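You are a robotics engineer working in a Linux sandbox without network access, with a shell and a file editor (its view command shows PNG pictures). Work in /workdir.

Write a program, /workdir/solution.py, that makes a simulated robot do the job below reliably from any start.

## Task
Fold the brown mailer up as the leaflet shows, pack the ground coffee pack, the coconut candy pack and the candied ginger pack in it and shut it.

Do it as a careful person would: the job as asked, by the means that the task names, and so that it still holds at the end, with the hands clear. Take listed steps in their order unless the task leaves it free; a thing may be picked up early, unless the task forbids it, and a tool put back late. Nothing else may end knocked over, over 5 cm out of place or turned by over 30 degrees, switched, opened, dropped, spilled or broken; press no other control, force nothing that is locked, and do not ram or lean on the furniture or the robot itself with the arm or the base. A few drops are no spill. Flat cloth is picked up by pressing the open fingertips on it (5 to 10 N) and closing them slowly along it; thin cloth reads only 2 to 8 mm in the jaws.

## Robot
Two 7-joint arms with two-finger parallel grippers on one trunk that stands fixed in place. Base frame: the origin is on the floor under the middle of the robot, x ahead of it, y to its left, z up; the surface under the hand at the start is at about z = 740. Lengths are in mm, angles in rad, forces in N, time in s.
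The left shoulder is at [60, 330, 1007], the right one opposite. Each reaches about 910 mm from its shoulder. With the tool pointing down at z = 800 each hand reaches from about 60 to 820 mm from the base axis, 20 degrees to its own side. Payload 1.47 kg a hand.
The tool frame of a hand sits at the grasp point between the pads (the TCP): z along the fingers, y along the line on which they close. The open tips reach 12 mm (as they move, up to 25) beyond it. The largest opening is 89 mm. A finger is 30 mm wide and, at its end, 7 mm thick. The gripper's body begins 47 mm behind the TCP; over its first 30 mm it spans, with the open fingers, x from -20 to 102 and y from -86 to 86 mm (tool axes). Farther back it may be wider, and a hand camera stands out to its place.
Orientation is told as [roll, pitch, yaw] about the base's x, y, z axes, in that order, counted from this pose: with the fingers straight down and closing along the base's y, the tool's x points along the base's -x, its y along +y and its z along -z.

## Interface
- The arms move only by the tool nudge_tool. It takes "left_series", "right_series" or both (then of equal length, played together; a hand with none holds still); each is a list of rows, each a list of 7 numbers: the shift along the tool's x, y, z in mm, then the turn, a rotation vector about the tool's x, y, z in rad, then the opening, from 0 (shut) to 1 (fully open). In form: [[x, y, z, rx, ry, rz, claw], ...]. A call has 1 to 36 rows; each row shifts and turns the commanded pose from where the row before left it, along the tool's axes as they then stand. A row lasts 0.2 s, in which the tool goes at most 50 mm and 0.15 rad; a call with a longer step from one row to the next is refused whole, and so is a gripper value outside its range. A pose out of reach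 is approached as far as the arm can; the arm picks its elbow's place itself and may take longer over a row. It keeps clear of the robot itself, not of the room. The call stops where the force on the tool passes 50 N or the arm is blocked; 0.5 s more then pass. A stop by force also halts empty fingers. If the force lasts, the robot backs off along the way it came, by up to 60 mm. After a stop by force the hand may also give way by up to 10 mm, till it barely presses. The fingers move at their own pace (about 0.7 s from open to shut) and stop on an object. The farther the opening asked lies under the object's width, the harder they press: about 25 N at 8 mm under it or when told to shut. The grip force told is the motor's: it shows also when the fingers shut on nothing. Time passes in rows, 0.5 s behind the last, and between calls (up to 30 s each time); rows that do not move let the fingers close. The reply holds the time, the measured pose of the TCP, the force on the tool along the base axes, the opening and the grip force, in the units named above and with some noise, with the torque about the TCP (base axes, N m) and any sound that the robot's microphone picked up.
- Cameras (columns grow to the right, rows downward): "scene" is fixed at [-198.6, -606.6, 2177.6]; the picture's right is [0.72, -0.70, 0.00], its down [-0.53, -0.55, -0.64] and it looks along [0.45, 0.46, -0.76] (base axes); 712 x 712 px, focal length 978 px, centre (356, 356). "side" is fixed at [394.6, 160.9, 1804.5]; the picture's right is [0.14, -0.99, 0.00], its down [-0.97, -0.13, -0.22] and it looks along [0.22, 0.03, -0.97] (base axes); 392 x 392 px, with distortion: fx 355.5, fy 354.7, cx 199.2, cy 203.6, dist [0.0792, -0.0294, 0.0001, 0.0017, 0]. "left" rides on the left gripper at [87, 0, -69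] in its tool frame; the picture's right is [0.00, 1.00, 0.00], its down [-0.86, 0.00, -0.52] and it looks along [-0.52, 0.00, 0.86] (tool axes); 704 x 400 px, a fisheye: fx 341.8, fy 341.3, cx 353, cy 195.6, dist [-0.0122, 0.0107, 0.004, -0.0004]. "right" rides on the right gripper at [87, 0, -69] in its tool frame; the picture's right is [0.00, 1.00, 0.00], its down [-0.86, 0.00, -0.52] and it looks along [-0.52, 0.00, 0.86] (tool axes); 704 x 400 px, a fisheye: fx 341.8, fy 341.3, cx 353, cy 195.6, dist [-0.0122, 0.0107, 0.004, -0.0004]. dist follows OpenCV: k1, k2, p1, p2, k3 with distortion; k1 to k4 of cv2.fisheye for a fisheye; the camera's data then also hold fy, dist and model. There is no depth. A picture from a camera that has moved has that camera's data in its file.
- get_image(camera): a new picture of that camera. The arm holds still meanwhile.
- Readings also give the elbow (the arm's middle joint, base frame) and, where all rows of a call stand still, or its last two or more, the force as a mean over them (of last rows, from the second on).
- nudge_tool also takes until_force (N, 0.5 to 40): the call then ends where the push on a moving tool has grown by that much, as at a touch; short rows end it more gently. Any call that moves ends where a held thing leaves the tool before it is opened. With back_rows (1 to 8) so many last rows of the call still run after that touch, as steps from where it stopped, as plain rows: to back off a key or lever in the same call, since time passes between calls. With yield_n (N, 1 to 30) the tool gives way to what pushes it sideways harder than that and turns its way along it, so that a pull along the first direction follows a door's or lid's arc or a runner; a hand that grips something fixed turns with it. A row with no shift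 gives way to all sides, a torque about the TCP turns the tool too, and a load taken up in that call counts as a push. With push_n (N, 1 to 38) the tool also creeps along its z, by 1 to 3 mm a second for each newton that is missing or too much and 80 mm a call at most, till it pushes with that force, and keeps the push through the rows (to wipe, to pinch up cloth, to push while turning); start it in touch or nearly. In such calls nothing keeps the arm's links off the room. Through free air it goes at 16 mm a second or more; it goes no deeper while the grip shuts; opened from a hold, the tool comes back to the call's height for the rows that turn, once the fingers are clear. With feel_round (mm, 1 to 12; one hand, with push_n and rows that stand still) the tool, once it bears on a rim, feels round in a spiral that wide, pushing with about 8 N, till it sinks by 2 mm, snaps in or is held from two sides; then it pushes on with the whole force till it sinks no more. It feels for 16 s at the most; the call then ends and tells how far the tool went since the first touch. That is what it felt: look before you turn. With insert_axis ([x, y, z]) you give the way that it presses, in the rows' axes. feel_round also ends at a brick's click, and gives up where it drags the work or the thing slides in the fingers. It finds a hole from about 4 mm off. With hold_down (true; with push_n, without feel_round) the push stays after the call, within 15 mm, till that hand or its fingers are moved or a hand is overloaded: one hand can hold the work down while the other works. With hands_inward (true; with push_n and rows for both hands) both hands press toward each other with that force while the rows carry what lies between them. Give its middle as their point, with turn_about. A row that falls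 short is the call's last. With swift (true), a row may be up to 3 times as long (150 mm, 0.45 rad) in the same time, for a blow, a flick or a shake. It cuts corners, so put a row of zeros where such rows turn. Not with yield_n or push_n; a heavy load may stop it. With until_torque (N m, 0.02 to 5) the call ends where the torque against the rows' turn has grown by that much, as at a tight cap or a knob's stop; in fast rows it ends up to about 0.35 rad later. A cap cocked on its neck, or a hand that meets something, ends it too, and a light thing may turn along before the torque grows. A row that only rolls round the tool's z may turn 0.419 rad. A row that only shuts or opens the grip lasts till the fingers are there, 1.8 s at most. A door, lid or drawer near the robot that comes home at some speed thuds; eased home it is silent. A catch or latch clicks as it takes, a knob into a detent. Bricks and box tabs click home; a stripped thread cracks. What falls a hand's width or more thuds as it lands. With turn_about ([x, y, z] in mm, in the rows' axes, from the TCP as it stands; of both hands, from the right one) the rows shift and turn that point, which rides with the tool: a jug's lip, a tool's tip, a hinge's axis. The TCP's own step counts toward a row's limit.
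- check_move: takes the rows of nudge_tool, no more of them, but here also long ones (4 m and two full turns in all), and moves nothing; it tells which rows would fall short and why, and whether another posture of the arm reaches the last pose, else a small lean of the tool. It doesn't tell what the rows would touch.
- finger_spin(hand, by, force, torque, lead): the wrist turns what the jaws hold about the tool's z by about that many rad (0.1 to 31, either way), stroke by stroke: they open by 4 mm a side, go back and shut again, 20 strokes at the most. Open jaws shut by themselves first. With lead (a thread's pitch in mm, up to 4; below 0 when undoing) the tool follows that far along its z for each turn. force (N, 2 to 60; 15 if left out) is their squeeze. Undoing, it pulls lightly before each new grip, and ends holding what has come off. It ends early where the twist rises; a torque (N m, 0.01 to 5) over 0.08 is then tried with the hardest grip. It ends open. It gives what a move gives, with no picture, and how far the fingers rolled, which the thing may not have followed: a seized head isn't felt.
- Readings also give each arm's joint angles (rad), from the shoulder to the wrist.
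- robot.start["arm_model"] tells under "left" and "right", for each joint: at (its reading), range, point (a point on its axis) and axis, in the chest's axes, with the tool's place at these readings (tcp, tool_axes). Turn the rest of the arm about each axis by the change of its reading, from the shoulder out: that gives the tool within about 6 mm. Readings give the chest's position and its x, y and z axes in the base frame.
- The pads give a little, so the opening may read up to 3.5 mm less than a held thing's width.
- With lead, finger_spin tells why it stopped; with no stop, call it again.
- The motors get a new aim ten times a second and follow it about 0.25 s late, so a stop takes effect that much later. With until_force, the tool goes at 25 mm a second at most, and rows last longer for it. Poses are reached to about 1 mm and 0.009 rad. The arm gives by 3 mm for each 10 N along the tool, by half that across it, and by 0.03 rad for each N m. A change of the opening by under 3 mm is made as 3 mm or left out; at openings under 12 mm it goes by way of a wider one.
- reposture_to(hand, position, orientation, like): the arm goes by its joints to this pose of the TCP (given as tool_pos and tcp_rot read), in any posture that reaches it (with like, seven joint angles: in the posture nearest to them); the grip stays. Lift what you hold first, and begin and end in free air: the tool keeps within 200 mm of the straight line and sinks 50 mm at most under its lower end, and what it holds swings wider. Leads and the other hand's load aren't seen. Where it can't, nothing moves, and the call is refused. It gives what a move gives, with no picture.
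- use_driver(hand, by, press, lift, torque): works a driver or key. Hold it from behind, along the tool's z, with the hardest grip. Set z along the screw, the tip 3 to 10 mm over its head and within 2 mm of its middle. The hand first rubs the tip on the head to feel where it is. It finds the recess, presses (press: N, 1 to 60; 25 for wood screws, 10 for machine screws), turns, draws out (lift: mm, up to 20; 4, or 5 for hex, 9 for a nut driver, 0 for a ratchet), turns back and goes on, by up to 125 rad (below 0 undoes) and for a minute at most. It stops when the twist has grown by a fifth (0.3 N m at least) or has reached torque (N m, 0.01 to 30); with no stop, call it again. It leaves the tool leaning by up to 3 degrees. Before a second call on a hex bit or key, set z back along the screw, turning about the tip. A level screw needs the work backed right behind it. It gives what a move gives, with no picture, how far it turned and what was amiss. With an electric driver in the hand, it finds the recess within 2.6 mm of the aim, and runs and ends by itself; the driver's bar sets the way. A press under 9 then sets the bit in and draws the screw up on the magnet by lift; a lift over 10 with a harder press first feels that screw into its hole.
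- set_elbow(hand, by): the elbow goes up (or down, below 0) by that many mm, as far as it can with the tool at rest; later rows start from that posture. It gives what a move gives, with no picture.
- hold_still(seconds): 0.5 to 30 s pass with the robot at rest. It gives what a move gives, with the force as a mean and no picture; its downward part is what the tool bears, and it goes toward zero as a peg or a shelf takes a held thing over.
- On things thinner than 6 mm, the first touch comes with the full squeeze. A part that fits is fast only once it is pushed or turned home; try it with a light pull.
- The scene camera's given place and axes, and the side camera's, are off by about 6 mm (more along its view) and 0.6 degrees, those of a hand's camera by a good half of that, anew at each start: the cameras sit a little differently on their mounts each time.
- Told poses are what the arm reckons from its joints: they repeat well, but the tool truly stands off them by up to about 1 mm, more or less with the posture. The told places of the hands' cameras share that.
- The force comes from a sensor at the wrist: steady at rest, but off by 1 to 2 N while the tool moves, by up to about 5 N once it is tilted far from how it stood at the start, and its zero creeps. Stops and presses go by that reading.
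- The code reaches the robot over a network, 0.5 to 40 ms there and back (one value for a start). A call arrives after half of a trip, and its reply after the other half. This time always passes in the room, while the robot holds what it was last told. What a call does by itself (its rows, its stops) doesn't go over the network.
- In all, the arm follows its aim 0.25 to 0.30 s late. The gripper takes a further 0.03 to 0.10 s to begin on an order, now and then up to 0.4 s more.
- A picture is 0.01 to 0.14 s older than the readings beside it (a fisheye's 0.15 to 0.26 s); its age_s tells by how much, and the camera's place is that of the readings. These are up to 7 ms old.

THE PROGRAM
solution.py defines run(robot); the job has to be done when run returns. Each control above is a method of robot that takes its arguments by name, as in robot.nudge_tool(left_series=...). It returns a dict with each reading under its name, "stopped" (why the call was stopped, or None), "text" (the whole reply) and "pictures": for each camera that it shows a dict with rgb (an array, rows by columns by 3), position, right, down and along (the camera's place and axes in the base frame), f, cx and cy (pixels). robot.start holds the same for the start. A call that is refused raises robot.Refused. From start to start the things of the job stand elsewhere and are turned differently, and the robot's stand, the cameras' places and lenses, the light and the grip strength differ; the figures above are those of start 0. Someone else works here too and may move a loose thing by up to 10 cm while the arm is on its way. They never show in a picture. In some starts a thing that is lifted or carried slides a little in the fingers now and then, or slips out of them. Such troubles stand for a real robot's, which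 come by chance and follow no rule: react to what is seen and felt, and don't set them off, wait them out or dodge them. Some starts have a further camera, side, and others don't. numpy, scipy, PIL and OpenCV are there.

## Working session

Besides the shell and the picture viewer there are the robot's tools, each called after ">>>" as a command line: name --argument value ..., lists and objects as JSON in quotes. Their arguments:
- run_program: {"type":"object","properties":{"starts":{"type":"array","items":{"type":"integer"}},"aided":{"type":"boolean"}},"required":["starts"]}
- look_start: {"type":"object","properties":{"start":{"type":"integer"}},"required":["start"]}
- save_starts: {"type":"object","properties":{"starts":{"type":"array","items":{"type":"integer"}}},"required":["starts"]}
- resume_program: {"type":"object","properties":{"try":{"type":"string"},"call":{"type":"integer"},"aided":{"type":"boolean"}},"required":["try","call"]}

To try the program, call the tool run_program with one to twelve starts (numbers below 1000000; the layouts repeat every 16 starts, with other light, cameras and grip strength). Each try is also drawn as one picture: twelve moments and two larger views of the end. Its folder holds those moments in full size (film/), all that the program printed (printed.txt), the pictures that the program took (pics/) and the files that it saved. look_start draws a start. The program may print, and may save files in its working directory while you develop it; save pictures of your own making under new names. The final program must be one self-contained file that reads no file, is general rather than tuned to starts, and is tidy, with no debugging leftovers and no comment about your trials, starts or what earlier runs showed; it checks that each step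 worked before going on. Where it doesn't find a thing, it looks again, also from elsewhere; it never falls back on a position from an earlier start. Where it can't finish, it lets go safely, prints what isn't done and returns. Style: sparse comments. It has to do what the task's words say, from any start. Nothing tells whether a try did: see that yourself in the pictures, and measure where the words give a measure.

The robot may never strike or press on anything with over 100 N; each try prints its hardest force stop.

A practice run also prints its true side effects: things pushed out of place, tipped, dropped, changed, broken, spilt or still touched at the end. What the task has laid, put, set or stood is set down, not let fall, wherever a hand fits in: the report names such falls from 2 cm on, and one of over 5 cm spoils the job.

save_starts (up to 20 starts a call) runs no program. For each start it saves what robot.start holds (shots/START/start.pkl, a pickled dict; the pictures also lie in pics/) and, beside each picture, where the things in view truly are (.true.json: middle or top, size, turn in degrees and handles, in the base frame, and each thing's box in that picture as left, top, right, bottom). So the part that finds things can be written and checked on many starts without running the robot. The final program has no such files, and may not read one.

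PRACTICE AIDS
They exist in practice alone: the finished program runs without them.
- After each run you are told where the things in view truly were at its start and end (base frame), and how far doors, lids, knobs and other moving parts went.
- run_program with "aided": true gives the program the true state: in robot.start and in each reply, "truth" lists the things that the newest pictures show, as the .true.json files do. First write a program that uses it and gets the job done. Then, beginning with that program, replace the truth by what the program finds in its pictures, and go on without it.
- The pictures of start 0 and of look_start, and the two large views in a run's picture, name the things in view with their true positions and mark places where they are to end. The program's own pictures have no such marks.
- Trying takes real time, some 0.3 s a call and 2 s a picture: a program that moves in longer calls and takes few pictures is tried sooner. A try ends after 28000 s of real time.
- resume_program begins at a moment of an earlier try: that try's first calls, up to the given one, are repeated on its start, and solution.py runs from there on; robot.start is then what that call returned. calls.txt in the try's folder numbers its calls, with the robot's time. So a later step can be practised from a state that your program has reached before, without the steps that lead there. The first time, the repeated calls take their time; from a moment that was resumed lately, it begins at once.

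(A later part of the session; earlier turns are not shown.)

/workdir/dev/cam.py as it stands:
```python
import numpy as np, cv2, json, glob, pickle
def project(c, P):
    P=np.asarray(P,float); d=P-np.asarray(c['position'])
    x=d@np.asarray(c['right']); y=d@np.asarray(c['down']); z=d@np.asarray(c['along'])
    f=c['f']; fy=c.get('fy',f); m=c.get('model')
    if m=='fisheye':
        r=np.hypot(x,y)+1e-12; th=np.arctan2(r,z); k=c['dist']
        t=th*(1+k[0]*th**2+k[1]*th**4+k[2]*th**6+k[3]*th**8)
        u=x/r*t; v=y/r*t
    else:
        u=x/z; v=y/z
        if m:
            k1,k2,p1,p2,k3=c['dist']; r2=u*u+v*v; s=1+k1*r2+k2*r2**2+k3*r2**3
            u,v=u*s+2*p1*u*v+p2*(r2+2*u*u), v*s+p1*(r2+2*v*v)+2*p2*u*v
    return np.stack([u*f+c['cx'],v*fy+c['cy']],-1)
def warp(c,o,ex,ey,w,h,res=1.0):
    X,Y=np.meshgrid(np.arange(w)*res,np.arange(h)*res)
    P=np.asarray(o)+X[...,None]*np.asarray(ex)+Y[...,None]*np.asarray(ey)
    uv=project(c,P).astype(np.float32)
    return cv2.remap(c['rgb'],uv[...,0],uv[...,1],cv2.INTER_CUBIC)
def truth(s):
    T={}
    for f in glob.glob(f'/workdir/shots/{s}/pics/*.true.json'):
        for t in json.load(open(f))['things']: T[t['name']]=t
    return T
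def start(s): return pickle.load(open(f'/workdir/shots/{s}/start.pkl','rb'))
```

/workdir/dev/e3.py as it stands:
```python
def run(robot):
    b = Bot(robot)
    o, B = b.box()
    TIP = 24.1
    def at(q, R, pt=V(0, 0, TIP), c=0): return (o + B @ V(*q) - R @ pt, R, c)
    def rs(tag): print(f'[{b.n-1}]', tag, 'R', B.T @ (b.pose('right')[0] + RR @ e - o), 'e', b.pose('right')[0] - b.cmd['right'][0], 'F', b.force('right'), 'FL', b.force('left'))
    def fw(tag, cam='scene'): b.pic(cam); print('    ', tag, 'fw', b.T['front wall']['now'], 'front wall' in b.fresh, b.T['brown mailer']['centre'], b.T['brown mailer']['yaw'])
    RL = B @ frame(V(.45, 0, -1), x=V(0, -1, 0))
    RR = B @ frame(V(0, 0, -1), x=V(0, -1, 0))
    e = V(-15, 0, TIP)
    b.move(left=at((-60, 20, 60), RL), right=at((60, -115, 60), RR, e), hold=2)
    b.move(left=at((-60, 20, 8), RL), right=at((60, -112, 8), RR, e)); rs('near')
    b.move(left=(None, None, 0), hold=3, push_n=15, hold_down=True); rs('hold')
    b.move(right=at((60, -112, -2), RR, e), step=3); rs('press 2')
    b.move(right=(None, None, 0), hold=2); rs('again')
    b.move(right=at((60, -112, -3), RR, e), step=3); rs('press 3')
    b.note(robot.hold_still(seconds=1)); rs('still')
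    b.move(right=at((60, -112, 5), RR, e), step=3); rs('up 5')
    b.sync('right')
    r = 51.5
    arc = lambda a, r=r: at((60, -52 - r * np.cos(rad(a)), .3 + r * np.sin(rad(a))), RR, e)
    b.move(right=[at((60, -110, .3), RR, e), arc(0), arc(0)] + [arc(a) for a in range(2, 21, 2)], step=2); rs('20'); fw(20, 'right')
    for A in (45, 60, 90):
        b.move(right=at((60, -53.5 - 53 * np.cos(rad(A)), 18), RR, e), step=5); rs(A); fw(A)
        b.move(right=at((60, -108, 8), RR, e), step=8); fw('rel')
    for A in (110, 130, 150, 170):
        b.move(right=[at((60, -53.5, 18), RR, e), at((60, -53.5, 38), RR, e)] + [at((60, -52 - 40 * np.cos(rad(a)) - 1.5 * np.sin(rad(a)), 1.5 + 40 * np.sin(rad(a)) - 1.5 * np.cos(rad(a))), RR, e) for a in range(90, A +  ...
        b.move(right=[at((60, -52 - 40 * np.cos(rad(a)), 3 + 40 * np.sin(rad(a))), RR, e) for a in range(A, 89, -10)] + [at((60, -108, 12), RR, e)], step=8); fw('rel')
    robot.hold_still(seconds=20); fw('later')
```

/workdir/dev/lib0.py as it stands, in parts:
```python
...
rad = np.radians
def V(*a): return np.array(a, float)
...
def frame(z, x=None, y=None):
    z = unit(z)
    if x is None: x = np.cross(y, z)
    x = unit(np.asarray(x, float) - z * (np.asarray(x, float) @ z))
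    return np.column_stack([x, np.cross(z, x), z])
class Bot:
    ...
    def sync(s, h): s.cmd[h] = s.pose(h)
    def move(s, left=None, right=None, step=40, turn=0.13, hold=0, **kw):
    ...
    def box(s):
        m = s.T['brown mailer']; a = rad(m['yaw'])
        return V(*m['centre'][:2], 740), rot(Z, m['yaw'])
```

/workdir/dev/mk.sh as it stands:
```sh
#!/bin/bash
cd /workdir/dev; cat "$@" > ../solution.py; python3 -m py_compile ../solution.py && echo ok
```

>>> run_program --starts '[7]' --aided true

```text
start 7: the program ran to its end; ended at 75 s after 40 calls; force stops 0; side effects: sh box is still touched; picture: runs/005_start7/film.png
truly, at the start (base frame, mm): brown mailer middle [572.0, 72.0, 741.0], turned -87.0 degrees; ground coffee pack middle [580.0, 370.0, 751.0], turned 35.0 degrees; brown mailer inside top [576.0, 72.0, 743.0], turned -87.0 degrees; coconut candy pack middle [694.0, -144.0, 751.0], turned -159.0 degrees; candied ginger pack middle [524.0, -211.0, 751.0], turned 161.0 degrees; brown mailer left inner wall middle [564.0, 261.0, 741.0], turned to 0.0 degrees (shut 90.0, open 0.0); brown mailer left wall top middle [565.0, 232.0, 741.0], turned to -0.0 degrees (shut 90.0, open 0.0); brown mailer left back ear middle [644.0, 198.0, 741.0], turned to 0.0 degrees (shut 90.0, open 0.0); brown mailer left outer wall middle [567.0, 202.0, 741.0], turned to -0.0 degrees (shut 90.0, open 0.0); brown mailer left lid wing middle [722.0, 190.0, 741.0], turned to 0.0 degrees (shut 90.0, open 0.0); brown mailer left front ear middle [490.0, 191.0, 741.0], turned to -0.0 degrees (shut 90.0, open 0.0); brown mailer back wall middle [650.0, 76.0, 741.0], turned to -0.0 degrees (shut 90.0, open 0.0); brown mailer lid middle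 [727.0, 79.0, 741.0], turned to -0.0 degrees (shut 90.0, open 0.0); brown mailer front wall middle [495.0, 69.0, 741.0], turned to 0.0 degrees (shut 90.0, open 0.0); brown mailer right front ear middle [501.0, -53.0, 741.0], turned to -0.0 degrees (shut 90.0, open 0.0); brown mailer tuck flap middle [799.0, 82.0, 741.0], turned to -0.0 degrees (shut 90.0, open 0.0)
truly, at the end (base frame, mm): brown mailer middle [575.0, 69.0, 741.0], turned -87.0 degrees; ground coffee pack middle [580.0, 370.0, 751.0], turned 35.0 degrees; brown mailer inside top [579.0, 69.0, 743.0], turned -87.0 degrees; coconut candy pack middle [694.0, -144.0, 751.0], turned -159.0 degrees; candied ginger pack middle [524.0, -211.0, 751.0], turned 161.0 degrees; brown mailer left outer wall middle [570.0, 199.0, 742.0], turned to 0.0 degrees (shut 90.0, open 0.0); brown mailer left back ear middle [646.0, 194.0, 742.0], turned to 0.0 degrees (shut 90.0, open 0.0); brown mailer front wall middle [498.0, 65.0, 742.0], turned to 0.0 degrees (shut 90.0, open 0.0); brown mailer right front ear middle [504.0, -57.0, 742.0], turned to 0.0 degrees (shut 90.0, open 0.0); brown mailer back wall middle [653.0, 72.0, 741.0], turned to 0.0 degrees (shut 90.0, open 0.0); brown mailer left wall top middle [568.0, 228.0, 742.0], turned to -0.0 degrees (shut 90.0, open 0.0); brown mailer left front ear middle [493.0, 187.0, 742.0], turned to 0.0 degrees (shut 90.0, open 0.0); brown mailer left inner wall middle [567.0, 257.0, 742.0], turned to -0.0 degrees (shut 90.0, open 0.0); brown mailer left lid wing middle [725.0, 187.0, 742.0], turned to 0.0 degrees (shut 90.0, open 0.0); brown mailer right outer wall middle [581.0, -61.0, 741.0], turned to -0.0 degrees (shut 90.0, open 0.0); brown mailer lid middle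 [730.0, 76.0, 741.0], turned to -0.0 degrees (shut 90.0, open 0.0)
truly, parts that move: brown mailer left inner wall turns from 90 (shut) to 0 (open) degrees: 0 at the start, 0 to 0 on the way, -0 at the end; brown mailer left wall top turns from 90 (shut) to 0 (open) degrees: -0 at the start, -0 to -0 on the way, -0 at the end; brown mailer left back ear turns from 90 (shut) to 0 (open) degrees: 0 at the start, 0 to 0 on the way, 0 at the end; brown mailer left outer wall turns from 90 (shut) to 0 (open) degrees: -0 at the start, -0 to -0 on the way, 0 at the end; brown mailer left lid wing turns from 90 (shut) to 0 (open) degrees: 0 at the start, 0 to 0 on the way, 0 at the end; brown mailer left front ear turns from 90 (shut) to 0 (open) degrees: -0 at the start, -0 to -0 on the way, 0 at the end; brown mailer back wall turns from 90 (shut) to 0 (open) degrees: -0 at the start, -0 to -0 on the way, 0 at the end; brown mailer lid turns from 90 (shut) to 0 (open) degrees: -0 at the start, -0 to -0 on the way, -0 at the end
[2] near R [  59.7 -111.8    7.6] e [ 0.2  0.3 -0.4] F [0.1 0.3 0. ] FL [-0.6  0.5  0.2]
[3] hold R [  60.3 -112.6    7.6] e [-0.6 -0.3 -0.4] F [-0.1  0.  -0.1] FL [-4.1  4.  13.3]
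[4] press 2 R [  60.1 -112.7    0.3] e [-0.7 -0.1  2.3] F [-2.  -1.8  6.6] FL [-3.9  4.8 14.6]
[5] again R [  60.  -112.7    0.3] e [-0.7 -0.   2.3] F [-1.9 -1.7  6.7] FL [-3.2  4.6 14.3]
[6] press 3 R [  60.1 -112.7    0.3] e [-0.7 -0.1  3.3] F [-2.9 -2.4  9. ] FL [-3.1  4.7 14.1]
[7] still R [  60.  -112.7    0.3] e [-0.7 -0.   3.3] F [-2.9 -2.4  9. ] FL [-3.1  4.5 14.2]
[8] up 5 R [  59.6 -112.6    4.5] e [-0.6  0.4 -0.5] F [0.3 0.1 0. ] FL [-3.5  4.6 14.5]
[9] 20 R [  60.2 -100.8   18.8] e [-0.4 -0.2  0.9] F [ 0.1  0.3 -0.2] FL [-3.3  4.2 14.2]
     20 fw 0.0 True [575.0, 69.0, 741.0] -87.0
[11] 45 R [ 60.4 -91.3  18. ] e [-0.3 -0.4  0. ] F [ 0.1  0.2 -0.1] FL [-3.2  4.4 14.3]
     45 fw 0.0 True [575.0, 69.0, 741.0] -87.0
     rel fw 0.0 True [575.0, 69.0, 741.0] -87.0
[15] 60 R [ 60.5 -79.4  18.3] e [ 0.6 -0.5  0.3] F [ 0.   0.2 -0.2] FL [-3.5  4.4 14.6]
     60 fw 0.0 True [575.0, 69.0, 741.0] -87.0
     rel fw 0.0 True [575.0, 69.0, 741.0] -87.0
[19] 90 R [ 60.8 -53.6  18.1] e [-0.  -0.8  0.1] F [ 0.   0.  -0.2] FL [-3.   4.2 14.4]
     90 fw 0.0 True [575.0, 69.0, 741.0] -87.0
     rel fw 0.0 True [575.0, 69.0, 741.0] -87.0
[23] 110 R [ 60.7 -39.7  40.2] e [ 0.1 -0.7  0.6] F [0.4 0.3 0.1] FL [-3.   3.9 14.2]
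     110 fw 0.0 True [575.0, 69.0, 741.0] -87.0
     rel fw 0.0 True [575.0, 69.0, 741.0] -87.0
[27] 130 R [ 60.7 -27.4  33.9] e [ 0.  -0.7  0.8] F [ 0.   0.2 -0.2] FL [-2.4  3.7 13.9]
     130 fw 0.0 True [575.0, 69.0, 741.0] -87.0
     rel fw 0.0 True [575.0, 69.0, 741.0] -87.0
[31] 150 R [ 60.6 -17.1  24.3] e [ 1.  -0.5  1.5] F [ 0.1  0.  -0.2] FL [-2.8  3.9 14.1]
     150 fw 0.0 True [575.0, 69.0, 741.0] -87.0
     rel fw 0.0 True [575.0, 69.0, 741.0] -87.0
[35] 170 R [ 60.4 -11.7  12.6] e [ 1.2 -0.3  2.7] F [ 0.  -0.1 -0.2] FL [-3.8  4.8 14.8]
     170 fw 0.0 True [575.0, 69.0, 741.0] -87.0
     rel fw 0.0 True [575.0, 69.0, 741.0] -87.0
     later fw 0.0 True [575.0, 69.0, 741.0] -87.0
```

```bash
cd /workdir; cut -c1-170 $(ls -d runs/* | tail -1)/printed.txt | head -14
```

```text
[2] near R [  59.7 -111.8    7.6] e [ 0.2  0.3 -0.4] F [0.1 0.3 0. ] FL [-0.6  0.5  0.2]
[3] hold R [  60.3 -112.6    7.6] e [-0.6 -0.3 -0.4] F [-0.1  0.  -0.1] FL [-4.1  4.  13.3]
[4] press 2 R [  60.1 -112.7    0.3] e [-0.7 -0.1  2.3] F [-2.  -1.8  6.6] FL [-3.9  4.8 14.6]
[5] again R [  60.  -112.7    0.3] e [-0.7 -0.   2.3] F [-1.9 -1.7  6.7] FL [-3.2  4.6 14.3]
[6] press 3 R [  60.1 -112.7    0.3] e [-0.7 -0.1  3.3] F [-2.9 -2.4  9. ] FL [-3.1  4.7 14.1]
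[7] still R [  60.  -112.7    0.3] e [-0.7 -0.   3.3] F [-2.9 -2.4  9. ] FL [-3.1  4.5 14.2]
[8] up 5 R [  59.6 -112.6    4.5] e [-0.6  0.4 -0.5] F [0.3 0.1 0. ] FL [-3.5  4.6 14.5]
[9] 20 R [  60.2 -100.8   18.8] e [-0.4 -0.2  0.9] F [ 0.1  0.3 -0.2] FL [-3.3  4.2 14.2]
     20 fw 0.0 True [575.0, 69.0, 741.0] -87.0
[11] 45 R [ 60.4 -91.3  18. ] e [-0.3 -0.4  0. ] F [ 0.1  0.2 -0.1] FL [-3.2  4.4 14.3]
     45 fw 0.0 True [575.0, 69.0, 741.0] -87.0
     rel fw 0.0 True [575.0, 69.0, 741.0] -87.0
[15] 60 R [ 60.5 -79.4  18.3] e [ 0.6 -0.5  0.3] F [ 0.   0.2 -0.2] FL [-3.5  4.4 14.6]
     60 fw 0.0 True [575.0, 69.0, 741.0] -87.0
```

```bash
cd /workdir; python3 - <<'E'
s=open('dev/e3.py').read()
a=s.index("    b.move(left=at((-60, 20, 60)"); c=s.index("    for A in (45, 60, 90)")
s=s[:a]+'''    b.move(left=at((-60, 20, 60), RL), right=at((60, -115, 60), RR, e), hold=2)
    for i in range(4):
        b.move(right=[at((60, -60, 60), RR, e), at((60, -40, 30), RR, e)], step=8); rs('a')
        b.move(right=[at((60, -60, 60), RR, e), at((60, -115, 30), RR, e)], step=8); rs('b')
    b.move(right=(None, None, 0), hold=5); rs('wait')
    b.sync('right')
    b.move(left=at((-60, 20, 8), RL), right=at((60, -112, 8), RR, e)); rs('near')
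    b.move(left=(None, None, 0), hold=3, push_n=15, hold_down=True, insert_axis=list(map(float, RL.T @ -Z))); rs('hold'); fw('held')
    o, B = b.box()
    b.sync('right')
    r = 51.5
    arc = lambda a, r=r: at((60, -52 - r * np.cos(rad(a)), .5 + r * np.sin(rad(a))), RR, e)
    b.move(right=[at((60, -110, .5), RR, e), arc(0)], step=2); rs('0')
    b.move(right=[arc(a) for a in range(2, 7, 2)], step=2); rs('6'); fw(6)
    b.move(right=[arc(a) for a in range(8, 21, 2)], step=2); rs('20'); fw(20, 'right')
    if b.T['front wall']['now'] < 5: return
'''+s[c:]
open('dev/e3.py','w').write(s)
E
dev/mk.sh lib0.py e3.py
```

```text
ok
```

>>> run_program --starts '[7]' --aided true

```text
start 7: the program ran to its end; ended at 37 s after 18 calls; force stops 0; side effects: sh box is still touched; picture: runs/006_start7/film.png
truly, at the start (base frame, mm): brown mailer middle [572.0, 72.0, 741.0], turned -87.0 degrees; ground coffee pack middle [580.0, 370.0, 751.0], turned 35.0 degrees; brown mailer inside top [576.0, 72.0, 743.0], turned -87.0 degrees; coconut candy pack middle [694.0, -144.0, 751.0], turned -159.0 degrees; candied ginger pack middle [524.0, -211.0, 751.0], turned 161.0 degrees; brown mailer left inner wall middle [564.0, 261.0, 741.0], turned to 0.0 degrees (shut 90.0, open 0.0); brown mailer left wall top middle [565.0, 232.0, 741.0], turned to -0.0 degrees (shut 90.0, open 0.0); brown mailer left back ear middle [644.0, 198.0, 741.0], turned to 0.0 degrees (shut 90.0, open 0.0); brown mailer left outer wall middle [567.0, 202.0, 741.0], turned to -0.0 degrees (shut 90.0, open 0.0); brown mailer left lid wing middle [722.0, 190.0, 741.0], turned to 0.0 degrees (shut 90.0, open 0.0); brown mailer left front ear middle [490.0, 191.0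, 741.0], turned to -0.0 degrees (shut 90.0, open 0.0); brown mailer back wall middle [650.0, 76.0, 741.0], turned to -0.0 degrees (shut 90.0, open 0.0); brown mailer lid middle [727.0, 79.0, 741.0], turned to -0.0 degrees (shut 90.0, open 0.0); brown mailer front wall middle [495.0, 69.0, 741.0], turned to 0.0 degrees (shut 90.0, open 0.0); brown mailer right front ear middle [501.0, -53.0, 741.0], turned to -0.0 degrees (shut 90.0, open 0.0); brown mailer tuck flap middle [799.0, 82.0, 741.0], turned to -0.0 degrees (shut 90.0, open 0.0)
truly, at the end (base frame, mm): brown mailer middle [574.0, 71.0, 741.0], turned -88.0 degrees; ground coffee pack middle [580.0, 370.0, 751.0], turned 35.0 degrees; brown mailer inside top [578.0, 72.0, 743.0], turned -88.0 degrees; coconut candy pack middle [694.0, -144.0, 751.0], turned -159.0 degrees; candied ginger pack middle [524.0, -211.0, 751.0], turned 161.0 degrees; brown mailer left outer wall middle [569.0, 201.0, 742.0], turned to 0.0 degrees (shut 90.0, open 0.0); brown mailer front wall middle [496.0, 68.0, 742.0], turned to 0.0 degrees (shut 90.0, open 0.0); brown mailer left back ear middle [645.0, 197.0, 742.0], turned to 0.0 degrees (shut 90.0, open 0.0); brown mailer right front ear middle [503.0, -54.0, 742.0], turned to 0.0 degrees (shut 90.0, open 0.0); brown mailer back wall middle [652.0, 75.0, 742.0], turned to 0.0 degrees (shut 90.0, open 0.0); brown mailer left wall top middle [567.0, 231.0, 742.0], turned to -0.0 degrees (shut 90.0, open 0.0); brown mailer left front ear middle [492.0, 190.0, 742.0], turned to 0.0 degrees (shut 90.0, open 0.0); brown mailer left inner wall middle [566.0, 260.0, 742.0], turned to -0.0 degrees (shut 90.0, open 0.0); brown mailer right outer wall middle [580.0, -58.0, 742.0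], turned to 0.0 degrees (shut 90.0, open 0.0); brown mailer left lid wing middle [724.0, 189.0, 742.0], turned to 0.0 degrees (shut 90.0, open 0.0); brown mailer lid middle [728.0, 78.0, 742.0], turned to -0.0 degrees (shut 90.0, open 0.0)
truly, parts that move: brown mailer left inner wall turns from 90 (shut) to 0 (open) degrees: 0 at the start, 0 to 0 on the way, -0 at the end; brown mailer left wall top turns from 90 (shut) to 0 (open) degrees: -0 at the start, -0 to -0 on the way, -0 at the end; brown mailer left back ear turns from 90 (shut) to 0 (open) degrees: 0 at the start, 0 to 0 on the way, 0 at the end; brown mailer left outer wall turns from 90 (shut) to 0 (open) degrees: -0 at the start, -0 to -0 on the way, 0 at the end; brown mailer left lid wing turns from 90 (shut) to 0 (open) degrees: 0 at the start, 0 to 0 on the way, 0 at the end; brown mailer left front ear turns from 90 (shut) to 0 (open) degrees: -0 at the start, -0 to -0 on the way, 0 at the end; brown mailer back wall turns from 90 (shut) to 0 (open) degrees: -0 at the start, -0 to -0 on the way, 0 at the end; brown mailer lid turns from 90 (shut) to 0 (open) degrees: -0 at the start, -0 to -0 on the way, -0 at the end
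[2] a R [ 60.  -39.4  29.7] e [ 0.6 -0.  -0.3] F [0.3 0.2 0.1] FL [-0.5  0.6 -0.2]
[3] b R [  60.  -115.    29.8] e [-0.   0.  -0.2] F [0.2 0.1 0. ] FL [-0.6  0.6  0.1]
[4] a R [ 60.3 -39.4  29.2] e [ 0.6 -0.3 -0.8] F [ 0.2  0.  -0.2] FL [-0.6  0.6  0.1]
[5] b R [  60.1 -115.1   30.2] e [-0.1 -0.1  0.2] F [ 0.2  0.1 -0.1] FL [-0.6  0.5  0. ]
[6] a R [ 60.1 -40.1  29.4] e [-0.1 -0.1 -0.6] F [0.1 0.1 0. ] FL [-0.4  0.6  0. ]
[7] b R [  60.3 -115.1   30.3] e [-0.1 -0.3  0.3] F [ 0.3 -0.1 -0.1] FL [-0.5  0.6  0.1]
[8] a R [ 60.1 -39.9  30.1] e [ 0.1 -0.1  0.1] F [ 0.2  0.1 -0.1] FL [-0.5  0.5  0.1]
[9] b R [  59.6 -115.7   29.7] e [-0.7  0.3 -0.3] F [ 0.3  0.1 -0.1] FL [-0.5  0.4  0. ]
[10] wait R [  59.9 -115.3   29.8] e [-0.3  0.1 -0.2] F [ 0.3  0.1 -0.1] FL [-0.5  0.5  0. ]
[11] near R [  60.4 -111.4    8. ] e [ 0.6 -0.3  0. ] F [0.1 0.  0.1] FL [-0.4  0.6  0.4]
[12] hold R [  60.2 -111.9    8.3] e [ 0.1 -0.2  0.3] F [0.  0.3 0. ] FL [-5.5  3.  14.9]
     held fw 0.0 True [574.0, 72.0, 741.0] -88.0
[14] 0 R [  60.2 -103.8    0.5] e [-0.3 -0.2  0. ] F [-0.6 -0.2  0.2] FL [-5.   2.7 14.8]
[15] 6 R [  60.5 -103.3    5.8] e [-0.1 -0.5 -0.1] F [ 0.1  0.2 -0.3] FL [-5.   2.8 15. ]
     6 fw 0.0 True [574.0, 71.0, 741.0] -88.0
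[17] 20 R [  60.3 -100.4   18.6] e [ 0.  -0.3  0.5] F [ 0.1  0.1 -0.3] FL [-4.9  2.7 14.8]
     20 fw 0.0 True [574.0, 71.0, 741.0] -88.0
```

```bash
cd /workdir; python3 - <<'E'
s=open('dev/e3.py').read()
a=s.index("    b.move(left=at((-60, 20, 60)"); c=s.index("    for A in (45, 60, 90)")
s=s[:a]+'''    RL = B @ frame(V(.4, 0, -1), y=V(0, 1, 0))
    eL = V(0, 0, 12)
    b.move(left=at((-50, 10, 60), RL, eL, 1), right=at((60, -115, 60), RR, e), hold=2)
    b.move(left=at((-50, 10, 10), RL, eL, 1), right=at((60, -112, 8), RR, e)); rs('near')
    b.move(left=(None, None, 1), hold=3, push_n=20, hold_down=True, insert_axis=list(map(float, RL.T @ -Z))); rs('hold'); fw('held')
    o, B = b.box()
    r = 49.5
    arc = lambda a, r=r: at((60, -52 - r * np.cos(rad(a)), .5 + r * np.sin(rad(a))), RR, e)
    b.move(right=[at((60, -110, .5), RR, e), arc(0)], step=2); rs('0')
    b.move(right=[arc(a) for a in range(2, 7, 2)], step=2); rs('6'); fw(6)
    b.move(right=[arc(a) for a in range(8, 21, 2)], step=2); rs('20'); fw(20, 'right')
    if b.T['front wall']['now'] < 5: return
'''+s[c:]
open('dev/e3.py','w').write(s)
E
dev/mk.sh lib0.py e3.py
```

```text
ok
```

>>> run_program --starts '[7]' --aided true

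```text
start 7: the program ran to its end; ended at 22 s after 10 calls; force stops 0; side effects: none; picture: runs/007_start7/film.png
truly, at the start (base frame, mm): brown mailer middle [572.0, 72.0, 741.0], turned -87.0 degrees; ground coffee pack middle [580.0, 370.0, 751.0], turned 35.0 degrees; brown mailer inside top [576.0, 72.0, 743.0], turned -87.0 degrees; coconut candy pack middle [694.0, -144.0, 751.0], turned -159.0 degrees; candied ginger pack middle [524.0, -211.0, 751.0], turned 161.0 degrees; brown mailer left inner wall middle [564.0, 261.0, 741.0], turned to 0.0 degrees (shut 90.0, open 0.0); brown mailer left wall top middle [565.0, 232.0, 741.0], turned to -0.0 degrees (shut 90.0, open 0.0); brown mailer left back ear middle [644.0, 198.0, 741.0], turned to 0.0 degrees (shut 90.0, open 0.0); brown mailer left outer wall middle [567.0, 202.0, 741.0], turned to -0.0 degrees (shut 90.0, open 0.0); brown mailer left lid wing middle [722.0, 190.0, 741.0], turned to 0.0 degrees (shut 90.0, open 0.0); brown mailer left front ear middle [490.0, 191.0, 741.0], turned to -0.0 degrees (shut 90.0, open 0.0); brown mailer back wall middle [650.0, 76.0, 741.0], turned to -0.0 degrees (shut 90.0, open 0.0); brown mailer lid middle [727.0, 79.0, 741.0], turned to -0.0 degrees (shut 90.0, open 0.0); brown mailer front wall middle [495.0, 69.0, 741.0], turned to 0.0 degrees (shut 90.0, open 0.0); brown mailer right front ear middle [501.0, -53.0, 741.0], turned to -0.0 degrees (shut 90.0, open 0.0); brown mailer tuck flap middle [799.0, 82.0, 741.0], turned to -0.0 degrees (shut 90.0, open 0.0)
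truly, at the end (base frame, mm): brown mailer middle [574.0, 72.0, 742.0], turned -87.0 degrees; ground coffee pack middle [580.0, 370.0, 751.0], turned 35.0 degrees; brown mailer inside top [578.0, 73.0, 743.0], turned -87.0 degrees; coconut candy pack middle [694.0, -144.0, 751.0], turned -159.0 degrees; candied ginger pack middle [524.0, -211.0, 751.0], turned 161.0 degrees; brown mailer front wall middle [497.0, 69.0, 742.0], turned to -0.0 degrees (shut 90.0, open 0.0); brown mailer right front ear middle [504.0, -53.0, 742.0], turned to 0.0 degrees (shut 90.0, open 0.0); brown mailer left outer wall middle [568.0, 202.0, 742.0], turned to 0.0 degrees (shut 90.0, open 0.0); brown mailer left wall top middle [567.0, 232.0, 742.0], turned to -0.0 degrees (shut 90.0, open 0.0); brown mailer left back ear middle [645.0, 198.0, 742.0], turned to 0.0 degrees (shut 90.0, open 0.0); brown mailer left inner wall middle [565.0, 261.0, 742.0], turned to -0.0 degrees (shut 90.0, open 0.0); brown mailer left front ear middle [492.0, 191.0, 742.0], turned to 0.0 degrees (shut 90.0, open 0.0); brown mailer right outer wall middle [581.0, -58.0, 742.0], turned to 0.0 degrees (shut 90.0, open 0.0); brown mailer back wall middle [652.0, 76.0, 742.0], turned to -0.0 degrees (shut 90.0, open 0.0); brown mailer right wall top middle [582.0, -87.0, 742.0], turned to -0.0 degrees (shut 90.0, open 0.0); brown mailer left lid wing middle [724.0, 191.0, 742.0], turned to 0.0 degrees (shut 90.0, open 0.0)
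truly, parts that move: brown mailer left inner wall turns from 90 (shut) to 0 (open) degrees: 0 at the start, 0 to 0 on the way, -0 at the end; brown mailer left wall top turns from 90 (shut) to 0 (open) degrees: -0 at the start, -0 to -0 on the way, -0 at the end; brown mailer left back ear turns from 90 (shut) to 0 (open) degrees: 0 at the start, 0 to 0 on the way, 0 at the end; brown mailer left outer wall turns from 90 (shut) to 0 (open) degrees: -0 at the start, -0 to -0 on the way, 0 at the end; brown mailer left lid wing turns from 90 (shut) to 0 (open) degrees: 0 at the start, 0 to 0 on the way, 0 at the end; brown mailer left front ear turns from 90 (shut) to 0 (open) degrees: -0 at the start, -0 to -0 on the way, 0 at the end; brown mailer back wall turns from 90 (shut) to 0 (open) degrees: -0 at the start, -0 to -0 on the way, -0 at the end; brown mailer lid turns from 90 (shut) to 0 (open) degrees: -0 at the start, -0 to -0 on the way, -0 at the end
  note: ['left hand out of reach, approached as far as the arm can: row 8 (row 8: joint 7 at its end (1 is at the shoulder); short by 13.0 mm and 0.105 rad)']
  note: ['left hand out of reach, approached as far as the arm can: row 1 (row 1: joint 7 at its end (1 is at the shoulder); short by 25.0 mm and 0.122 rad)']
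[2] near R [ 103.8 -119.5  111.9] e [0. 0. 0.] F [ 0.1 -0.1 -0.2] FL [-0.3  0.2 -0.1]
[3] hold R [ 103.7 -119.6  112.1] e [-0.1  0.1  0.2] F [ 0.  -0.1 -0.1] FL [-0.4  0.4  0.1]
     held fw 0.0 True [572.0, 72.0, 741.0] -87.0
[6] 0 R [  60.9 -102.1    2.4] e [-0.6 -0.9  1.9] F [ 0.2  0.  -0.4] FL [-0.2  0.1 -0.2]
[7] 6 R [  60.6 -101.6    8.1] e [-0.4 -0.6  2.4] F [ 0.3  0.  -0.1] FL [-0.3  0.2 -0.3]
     6 fw -0.0 True [574.0, 72.0, 742.0] -87.0
[9] 20 R [ 60.6 -98.5  20.2] e [ 0.  -0.6  2.8] F [ 0.1  0.1 -0.1] FL [-0.1  0.2 -0.1]
     20 fw -0.0 True [574.0, 72.0, 742.0] -87.0
```

```bash
cd /workdir; cat > dev/lib0.py <<'E'
import numpy as np, cv2, pickle
from scipy.spatial.transform import Rotation as Rot
np.set_printoptions(precision=1, suppress=True, linewidth=200)
R0 = np.diag([-1., 1., -1.])
X, Y, Z = np.eye(3)
rad = np.radians
SIDE = {'left': 1, 'right': -1}
def V(*a): return np.array(a, float)
def unit(v): v = np.asarray(v, float); return v / np.linalg.norm(v)
def rot(axis, deg): return Rot.from_rotvec(unit(axis) * rad(deg)).as_matrix()
def sin(a): return np.sin(rad(a))
def cos(a): return np.cos(rad(a))
def frame(z, x=None, y=None):
    z = unit(z)
    if x is None: x = np.cross(y, z)
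    x = unit(np.asarray(x, float) - z * (np.asarray(x, float) @ z))
    return np.column_stack([x, np.cross(z, x), z])
def reach(claw): return np.interp(claw, [0, .1, .25, .5, .75, 1], [24.3, 24.8, 24.9, 23.5, 19.4, 12.1])
def split(h, R):
    ax = np.cross(-Z, R[:, 2]); n = np.linalg.norm(ax)
    swing = ax / max(n, 1e-9) * np.arctan2(n, -R[2, 2])
    M = Rot.from_rotvec(-swing).as_matrix() @ R @ R0
    yaw = np.degrees(np.arctan2(M[1, 0], M[0, 0])) * SIDE[h]
    return swing, ((yaw + 45) % 360 - 45) * SIDE[h]
def blend(h, Ra, Rb, t):
    (sa, ya), (sb, yb) = split(h, Ra), split(h, Rb)
    return Rot.from_rotvec(sa + (sb - sa) * t).as_matrix() @ rot(Z, ya + (yb - ya) * t) @ R0
class Bot:
    def __init__(s, robot):
        s.r = robot; s.last = robot.start; s.T = {}; s.n = 0
        s.cmd = {}; s.claw = {}; s.touch = {'left': False, 'right': False}
        s.note(robot.start)
        for h in SIDE:
            s.sync(h); s.claw[h] = float(np.clip(s.last[h + '_gripper_width'] / 88.8, 0, 1))
    def note(s, r):
        s.last = {**s.last, **r}; s.n += 1
        tr = r.get('truth') or []
        if isinstance(tr, dict): tr = tr['things']
        for t in tr: s.T[t['name'].replace('brown mailer ', '')] = t
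        s.fresh = [t['name'].replace('brown mailer ', '') for t in tr]
        return r
    def pose(s, h):
        return np.array(s.last[h + '_tool_pos'], float), Rot.from_euler('xyz', s.last[h + '_tcp_rot']).as_matrix() @ R0
    def force(s, h): return np.array(s.last[h + '_wrist_force'])
    def sync(s, h): s.cmd[h] = s.pose(h)
    def move(s, left=None, right=None, step=40, turn=0.13, hold=0, **kw):
        ways = {h: (w if isinstance(w, list) else [w]) for h, w in (('left', left), ('right', right)) if w is not None}
        seq = {h: [(*s.cmd[h], s.claw[h])] for h in ways}
        for i in range(max(map(len, ways.values()))):
            tg = {}; n = 1
            for h, w in ways.items():
                t = tuple(w[min(i, len(w) - 1)]) + (None,); cur = seq[h][-1]
                tg[h] = tuple(cur[k] if t[k] is None else t[k] for k in range(3))
                Rs = [blend(h, cur[1], tg[h][1], x) for x in np.linspace(0, 1, 9)]
                ang = 8 * max(Rot.from_matrix(a.T @ c).magnitude() for a, c in zip(Rs, Rs[1:]))
                n = max(n, np.linalg.norm(tg[h][0] - cur[0]) / step, ang / turn)
            n = int(np.ceil(n - 1e-6))
            for h in ways:
                p, R, c = seq[h][-1]
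                seq[h] += [(p + (tg[h][0] - p) * k / n, blend(h, R, tg[h][1], k / n), tg[h][2]) for k in range(1, n + 1)]
        rows = {}
        for h in ways:
            seq[h] += [seq[h][-1]] * hold
            rows[h] = [[*map(float, a[1].T @ (c[0] - a[0])), *map(float, Rot.from_matrix(a[1].T @ c[1]).as_rotvec()), float(c[2])] for a, c in zip(seq[h], seq[h][1:])]
        N = len(rows[h])
        for i in range(0, N, 36):
            r = s.note(s.r.nudge_tool(**{h + '_series': rows[h][i:i + 36] for h in ways}, **kw))
            short = 'out of reach' in r['text']
            if r['stopped'] or short: break
        for h in ways:
            s.claw[h] = seq[h][-1][2]
            if r['stopped'] or 'push_n' in kw or short: s.sync(h)
            else:
                p, R = seq[h][-1][:2]; pm, Rm = s.pose(h)
                if np.linalg.norm(s.force(h)) < 1.2:
                    p = p + .6 * (pm - p); R = R @ Rot.from_rotvec(.5 * Rot.from_matrix(R.T @ Rm).as_rotvec()).as_matrix()
                s.cmd[h] = p, R
        if r['stopped'] and 'as was asked' not in r['stopped']: print('  stop:', r['stopped'])
        ex = [l for l in r['text'].split('\n') if not l.startswith(('t:', 'left_', 'right_', 'chest', 'stopped')) and 'allow a turn' not in l]
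        if ex: print(f'  [{s.n - 1}] note:', ex)
        return r
    def pic(s, cam):
        return s.note(s.r.get_image(camera=cam))['pictures'][cam]
    def st(s, tag=''):
        print(f"[{s.n - 1}] {tag} t={s.last['t']:.0f}", *[f"{h[0]}: p{s.pose(h)[0]} e{s.pose(h)[0] - s.cmd[h][0]} F{s.force(h)} w{s.last[h + '_gripper_width']}" for h in ('left', 'right')])
    def ang(s, tag='', cams=('scene',), only=None):
        fr = set()
        for c in cams: s.pic(c); fr |= set(s.fresh)
        m = s.T['brown mailer']
        ab = lambda n: ''.join(w[0] for w in n.split())
        print(f'[{s.n - 1}]', tag, *map(int, m['centre']), int(m['yaw']), m['tilt'], *[f"{ab(n)}={s.T[n]['now']:.0f}" for n in sorted(fr) if 'now' in s.T[n] and abs(s.T[n]['now']) > 0])
    def box(s):
        m = s.T['brown mailer']
        return V(*m['centre'][:2], 740), rot(Z, m['yaw'])
E
sed -i 's/RL = B @ frame(V(.4, 0, -1), y=V(0, 1, 0))/RL = B @ frame(V(.4, 0, -1), x=V(1, 0, 0))/; s/at((-50, 10, \([0-9]*\)), RL, eL, 1)/at((-75, 20, \1), RL, eL, 1)/; s/(-75, 20, 10)/(-75, 20, 12)/; s/at((60, /at((75, /g' dev/e3.py; dev/mk.sh lib0.py e3.py
```

```text
ok
```

>>> run_program --starts '[7]' --aided true

```text
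start 7: the program ran to its end; ended at 12 s after 9 calls; force stops 0; side effects: sh box is still touched; sh box back is still touched; picture: runs/008_start7/film.png
truly, at the start (base frame, mm): brown mailer middle [572.0, 72.0, 741.0], turned -87.0 degrees; ground coffee pack middle [580.0, 370.0, 751.0], turned 35.0 degrees; brown mailer inside top [576.0, 72.0, 743.0], turned -87.0 degrees; coconut candy pack middle [694.0, -144.0, 751.0], turned -159.0 degrees; candied ginger pack middle [524.0, -211.0, 751.0], turned 161.0 degrees; brown mailer left inner wall middle [564.0, 261.0, 741.0], turned to 0.0 degrees (shut 90.0, open 0.0); brown mailer left wall top middle [565.0, 232.0, 741.0], turned to -0.0 degrees (shut 90.0, open 0.0); brown mailer left back ear middle [644.0, 198.0, 741.0], turned to 0.0 degrees (shut 90.0, open 0.0); brown mailer left outer wall middle [567.0, 202.0, 741.0], turned to -0.0 degrees (shut 90.0, open 0.0); brown mailer left lid wing middle [722.0, 190.0, 741.0], turned to 0.0 degrees (shut 90.0, open 0.0); brown mailer left front ear middle [490.0, 191.0, 741.0], turned to -0.0 degrees (shut 90.0, open 0.0); brown mailer back wall middle [650.0, 76.0, 741.0], turned to -0.0 degrees (shut 90.0, open 0.0); brown mailer lid middle [727.0, 79.0, 741.0], turned to -0.0 degrees (shut 90.0, open 0.0); brown mailer front wall middle [495.0, 69.0, 741.0], turned to 0.0 degrees (shut 90.0, open 0.0); brown mailer right front ear middle [501.0, -53.0, 741.0], turned to -0.0 degrees (shut 90.0, open 0.0); brown mailer tuck flap middle [799.0, 82.0, 741.0], turned to -0.0 degrees (shut 90.0, open 0.0)
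truly, at the end (base frame, mm): brown mailer middle [574.0, 72.0, 741.0], turned -87.0 degrees; ground coffee pack middle [580.0, 370.0, 751.0], turned 35.0 degrees; brown mailer inside top [578.0, 72.0, 743.0], turned -87.0 degrees; coconut candy pack middle [694.0, -144.0, 751.0], turned -159.0 degrees; candied ginger pack middle [524.0, -211.0, 751.0], turned 161.0 degrees; brown mailer left outer wall middle [568.0, 202.0, 742.0], turned to 0.0 degrees (shut 90.0, open 0.0); brown mailer left back ear middle [645.0, 197.0, 742.0], turned to 0.0 degrees (shut 90.0, open 0.0); brown mailer right front ear middle [504.0, -54.0, 742.0], turned to 0.0 degrees (shut 90.0, open 0.0); brown mailer left wall top middle [567.0, 231.0, 742.0], turned to -0.0 degrees (shut 90.0, open 0.0); brown mailer front wall middle [497.0, 68.0, 742.0], turned to 1.3 degrees (shut 90.0, open 0.0); brown mailer back wall middle [652.0, 75.0, 741.0], turned to -0.0 degrees (shut 90.0, open 0.0); brown mailer left front ear middle [492.0, 190.0, 742.0], turned to 0.0 degrees (shut 90.0, open 0.0); brown mailer left inner wall middle [565.0, 260.0, 742.0], turned to -0.0 degrees (shut 90.0, open 0.0); brown mailer right outer wall middle [580.0, -58.0, 742.0], turned to 0.0 degrees (shut 90.0, open 0.0); brown mailer left lid wing middle [724.0, 190.0, 742.0], turned to 0.0 degrees (shut 90.0, open 0.0); brown mailer right wall top middle [582.0, -88.0, 742.0], turned to -0.0 degrees (shut 90.0, open 0.0)
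truly, parts that move: brown mailer left inner wall turns from 90 (shut) to 0 (open) degrees: 0 at the start, 0 to 0 on the way, -0 at the end; brown mailer left wall top turns from 90 (shut) to 0 (open) degrees: -0 at the start, -0 to -0 on the way, -0 at the end; brown mailer left back ear turns from 90 (shut) to 0 (open) degrees: 0 at the start, 0 to 0 on the way, 0 at the end; brown mailer left outer wall turns from 90 (shut) to 0 (open) degrees: -0 at the start, -0 to -0 on the way, 0 at the end; brown mailer left lid wing turns from 90 (shut) to 0 (open) degrees: 0 at the start, 0 to 0 on the way, 0 at the end; brown mailer left front ear turns from 90 (shut) to 0 (open) degrees: -0 at the start, -0 to -0 on the way, 0 at the end; brown mailer back wall turns from 90 (shut) to 0 (open) degrees: -0 at the start, -0 to -0 on the way, -0 at the end; brown mailer lid turns from 90 (shut) to 0 (open) degrees: -0 at the start, -0 to -0 on the way, -0 at the end
[2] near R [  75.1 -111.4    8.3] e [ 0.2 -0.   0.1] F [0.1 0.  0. ] FL [0.1 0.5 0.3]
[3] hold R [  75.1 -112.4    8.8] e [-0.8 -0.1  0.6] F [ 0.1  0.  -0.1] FL [-6.2  2.2 19.3]
     held fw 0.0 True [573.0, 72.0, 741.0] -88.0
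[5] 0 R [  74.5 -102.8    1.1] e [-1.3  0.5  0.6] F [-1.8 -0.1  0.2] FL [-5.2  1.7 18.8]
[6] 6 R [  74.3 -101.4    6.5] e [-0.1  0.3  0.3] F [ 0.2 -0.1  0. ] FL [-4.8  1.6 19.7]
     6 fw 1.3 True [574.0, 72.0, 741.0] -87.0
[8] 20 R [ 74.8 -98.7  18.1] e [-0.1  0.1  0.3] F [ 0.1  0.1 -0.2] FL [-4.3  1.6 19.1]
     20 fw 1.3 True [574.0, 72.0, 741.0] -87.0
```

```bash
cd /workdir; cat > dev/e4.py <<'E'
def run(robot):
    b = Bot(robot)
    o, B = b.box()
    h = 'right'
    def pose(va, za, w, phi, u=45):
        R = B @ rot(X, -phi) @ frame(-Z, x=-X)
        c = w / 88.8
        return (o + B @ V(u, va, za) - R @ V(0, w / 2 + (5 if phi > 3 else 0), reach(c)), R, c)
    def rs(tag):
        p, R = b.pose(h); w = b.last[h + '_gripper_width']
        tips = [B.T @ (p + R @ V(0, s * w / 2, reach(w / 88.8)) - o) for s in (1, -1)]
        print(f'[{b.n-1}]', tag, 'A', tips[0][1:], 'B', tips[1][1:], 'w', w, b.last[h + '_grip_force'], 'F', B.T @ b.force(h))
    b.move(right=pose(-30, 40, 80, -1.2), hold=1)
    b.move(right=pose(-30, 6, 80, -1.2)); rs('near')
    b.move(right=pose(-30, 0, 80, -1.2), step=2); rs('down')
    b.move(right=[pose(-30 - (80 - w) / 2, 0, w, -1.2) for w in (77, 74, 71, 68)]); rs('closed'); b.ang()
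    L = 53.5
    def lift(th, va):
        E = V(-52 - L * cos(th), 1.5 + L * sin(th)); A = V(va, 3 + 1.0); d = A - E
        phi = np.degrees(np.arctan2(-d[1], d[0]))
        R = B @ rot(X, -phi) @ frame(-Z, x=-X); w = np.linalg.norm(d) - 1; c = w / 88.8
        return (o + B @ V(45, va, 0 + 5 * sin(max(phi, 0))) - R @ V(0, w / 2, reach(c)), R, c)
    b.move(right=[lift(t, -36 - t / 4) for t in range(2, 15, 2)]); rs('14'); b.ang('', ('right',))
    b.move(right=[lift(t, -36 - t / 4) for t in range(16, 41, 3)]); rs('40'); b.ang()
    p, R = b.cmd[h]
    b.move(right=(p - R[:, 2] * 10 - R[:, 1] * 5, R, .9), hold=2); rs('rel'); b.ang()
    if b.T['front wall']['now'] < 10: return
    o, B = b.box()
    RR = B @ frame(V(0, .3, -1), x=V(0, -1, 0)); e = V(-15, 0, 24.3)
    def at(q, R, pt=e, c=0): return (o + B @ V(*q) - R @ pt, R, c)
    RL = B @ frame(V(.4, 0, -1), x=V(1, 0, 0)); eL = V(0, 0, 12)
    b.move(right=at((75, -125, 80), RR))
    b.move(left=at((-75, 40, 60), RL, eL, 1)); b.move(left=at((-75, 40, 12), RL, eL, 1), right=at((75, -125, 2), RR))
    b.move(left=(None, None, 1), hold=3, push_n=10, hold_down=True, insert_axis=list(map(float, RL.T @ -Z)))
    arc = lambda a, r=40: at((75, -52 - r * cos(a) - 1.5 * sin(a), 1.5 + r * sin(a) - 1.5 * cos(a)), RR)
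    for A in (75, 90, 110, 130, 150, 170):
        b.move(right=[arc(a) for a in [*range(10, A, 10), A]], step=8); print('F', B.T @ b.force(h)); b.ang(A)
        b.move(right=[arc(a) for a in range(A, 9, -10)], step=8); b.ang('rel')
    robot.hold_still(seconds=20); b.ang('later')
E
dev/mk.sh lib0.py e4.py
```

```text
ok
```

>>> run_program --starts '[7]' --aided true

```text
start 7: the program ran to its end; ended at 14 s after 11 calls; force stops 0; side effects: none; picture: runs/009_start7/film.png
truly, at the start (base frame, mm): brown mailer middle [572.0, 72.0, 741.0], turned -87.0 degrees; ground coffee pack middle [580.0, 370.0, 751.0], turned 35.0 degrees; brown mailer inside top [576.0, 72.0, 743.0], turned -87.0 degrees; coconut candy pack middle [694.0, -144.0, 751.0], turned -159.0 degrees; candied ginger pack middle [524.0, -211.0, 751.0], turned 161.0 degrees; brown mailer left inner wall middle [564.0, 261.0, 741.0], turned to 0.0 degrees (shut 90.0, open 0.0); brown mailer left wall top middle [565.0, 232.0, 741.0], turned to -0.0 degrees (shut 90.0, open 0.0); brown mailer left back ear middle [644.0, 198.0, 741.0], turned to 0.0 degrees (shut 90.0, open 0.0); brown mailer left outer wall middle [567.0, 202.0, 741.0], turned to -0.0 degrees (shut 90.0, open 0.0); brown mailer left lid wing middle [722.0, 190.0, 741.0], turned to 0.0 degrees (shut 90.0, open 0.0); brown mailer left front ear middle [490.0, 191.0, 741.0], turned to -0.0 degrees (shut 90.0, open 0.0); brown mailer back wall middle [650.0, 76.0, 741.0], turned to -0.0 degrees (shut 90.0, open 0.0); brown mailer lid middle [727.0, 79.0, 741.0], turned to -0.0 degrees (shut 90.0, open 0.0); brown mailer front wall middle [495.0, 69.0, 741.0], turned to 0.0 degrees (shut 90.0,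 open 0.0); brown mailer right front ear middle [501.0, -53.0, 741.0], turned to -0.0 degrees (shut 90.0, open 0.0); brown mailer tuck flap middle [799.0, 82.0, 741.0], turned to -0.0 degrees (shut 90.0, open 0.0)
truly, at the end (base frame, mm): brown mailer middle [567.0, 72.0, 742.0], turned -87.0 degrees; ground coffee pack middle [580.0, 370.0, 751.0], turned 35.0 degrees; brown mailer inside top [571.0, 72.0, 743.0], turned -87.0 degrees; coconut candy pack middle [694.0, -144.0, 751.0], turned -159.0 degrees; candied ginger pack middle [524.0, -211.0, 751.0], turned 161.0 degrees; brown mailer front wall middle [489.0, 68.0, 742.0], turned to 0.3 degrees (shut 90.0, open 0.0); brown mailer right front ear middle [497.0, -54.0, 742.0], turned to 0.0 degrees (shut 90.0, open 0.0); brown mailer right outer wall middle [574.0, -58.0, 742.0], turned to -0.0 degrees (shut 90.0, open 0.0); brown mailer right wall top middle [575.0, -88.0, 742.0], turned to -0.0 degrees (shut 90.0, open 0.0); brown mailer back wall middle [645.0, 76.0, 742.0], turned to -0.0 degrees (shut 90.0, open 0.0); brown mailer right back ear middle [650.0, -46.0, 742.0], turned to 0.0 degrees (shut 90.0, open 0.0); brown mailer right inner wall middle [577.0, -117.0, 742.0], turned to -0.0 degrees (shut 90.0, open 0.0); brown mailer left front ear middle [484.0, 190.0, 742.0], turned to 0.0 degrees (shut 90.0, open 0.0); brown mailer left outer wall middle [561.0, 202.0, 742.0], turned to 0.0 degrees (shut 90.0, open 0.0); brown mailer lid middle [721.0, 80.0, 742.0], turned to -0.0 degrees (shut 90.0, open 0.0); brown mailer left back ear middle [637.0, 198.0, 742.0], turned to 0.0 degrees (shut 90.0, open 0.0)
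truly, parts that move: brown mailer left inner wall turns from 90 (shut) to 0 (open) degrees: 0 at the start, 0 to 0 on the way, 0 at the end; brown mailer left wall top turns from 90 (shut) to 0 (open) degrees: -0 at the start, -0 to -0 on the way, 0 at the end; brown mailer left back ear turns from 90 (shut) to 0 (open) degrees: 0 at the start, 0 to 0 on the way, 0 at the end; brown mailer left outer wall turns from 90 (shut) to 0 (open) degrees: -0 at the start, -0 to -0 on the way, 0 at the end; brown mailer left lid wing turns from 90 (shut) to 0 (open) degrees: 0 at the start, 0 to 0 on the way, 0 at the end; brown mailer left front ear turns from 90 (shut) to 0 (open) degrees: -0 at the start, -0 to -0 on the way, 0 at the end; brown mailer back wall turns from 90 (shut) to 0 (open) degrees: -0 at the start, -0 to -0 on the way, -0 at the end; brown mailer lid turns from 90 (shut) to 0 (open) degrees: -0 at the start, -0 to -0 on the way, -0 at the end
[2] near A [-29.9   5.4] B [-109.8    3.7] w 79.9 0.1 F [0.  0.1 0. ]
[3] down A [-28.7   3.1] B [-109.     0.8] w 80.4 1.9 F [0.6 0.4 4. ]
  stop: stopped in row 4 (right hand): the held thing left the tool; the commanded pose is now the measured one
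[4] closed A [-34.2   4.3] B [-102.7    2.2] w 68.5 0.0 F [-0.1  0.  -0.2]
[5]  575 73 742 -87 0 fw=0
[6] 14 A [-37.7   3.8] B [-100.6   13.8] w 63.6 1.4 F [-0.4  1.2  5. ]
[7]  573 72 741 -87 0 fw=0
[8] 40 A [-44.9   4. ] B [-91.1  35. ] w 55.6 0.1 F [-0.5  1.2  2.8]
[9]  565 72 742 -87 0 fw=0
[10] rel A [-30.9  11.9] B [-96.8  56.8] w 79.7 0.2 F [-0.4  0.   0.1]
[11]  567 72 742 -87 0 fw=0
```

```bash
cd /workdir/dev; python3 -c "
from cam import *
from PIL import Image
W=np.zeros((4*360,4*480,3),np.uint8)
for s in range(16):
    d=start(s); acc=None
    c=d['pictures']['scene']
    im=warp(c,(1150,600,740),(0,-1,0),(-1,0,0),480,360,2.7)
    for x in range(200,1200,100): cv2.line(im,(0,int((1150-x)/2.7)),(12 if x!=500 else 40,int((1150-x)/2.7)),(255,255,0),1)
    cv2.line(im,(int(600/2.7),340),(int(600/2.7),360),(255,255,0),1)
    cv2.putText(im,str(s),(20,30),0,1,(255,255,255),2)
    W[s//4*360:s//4*360+360,s%4*480:s%4*480+480]=im
Image.fromarray(W).save('../pics/m.png')
"
```

```text
(no output)
```

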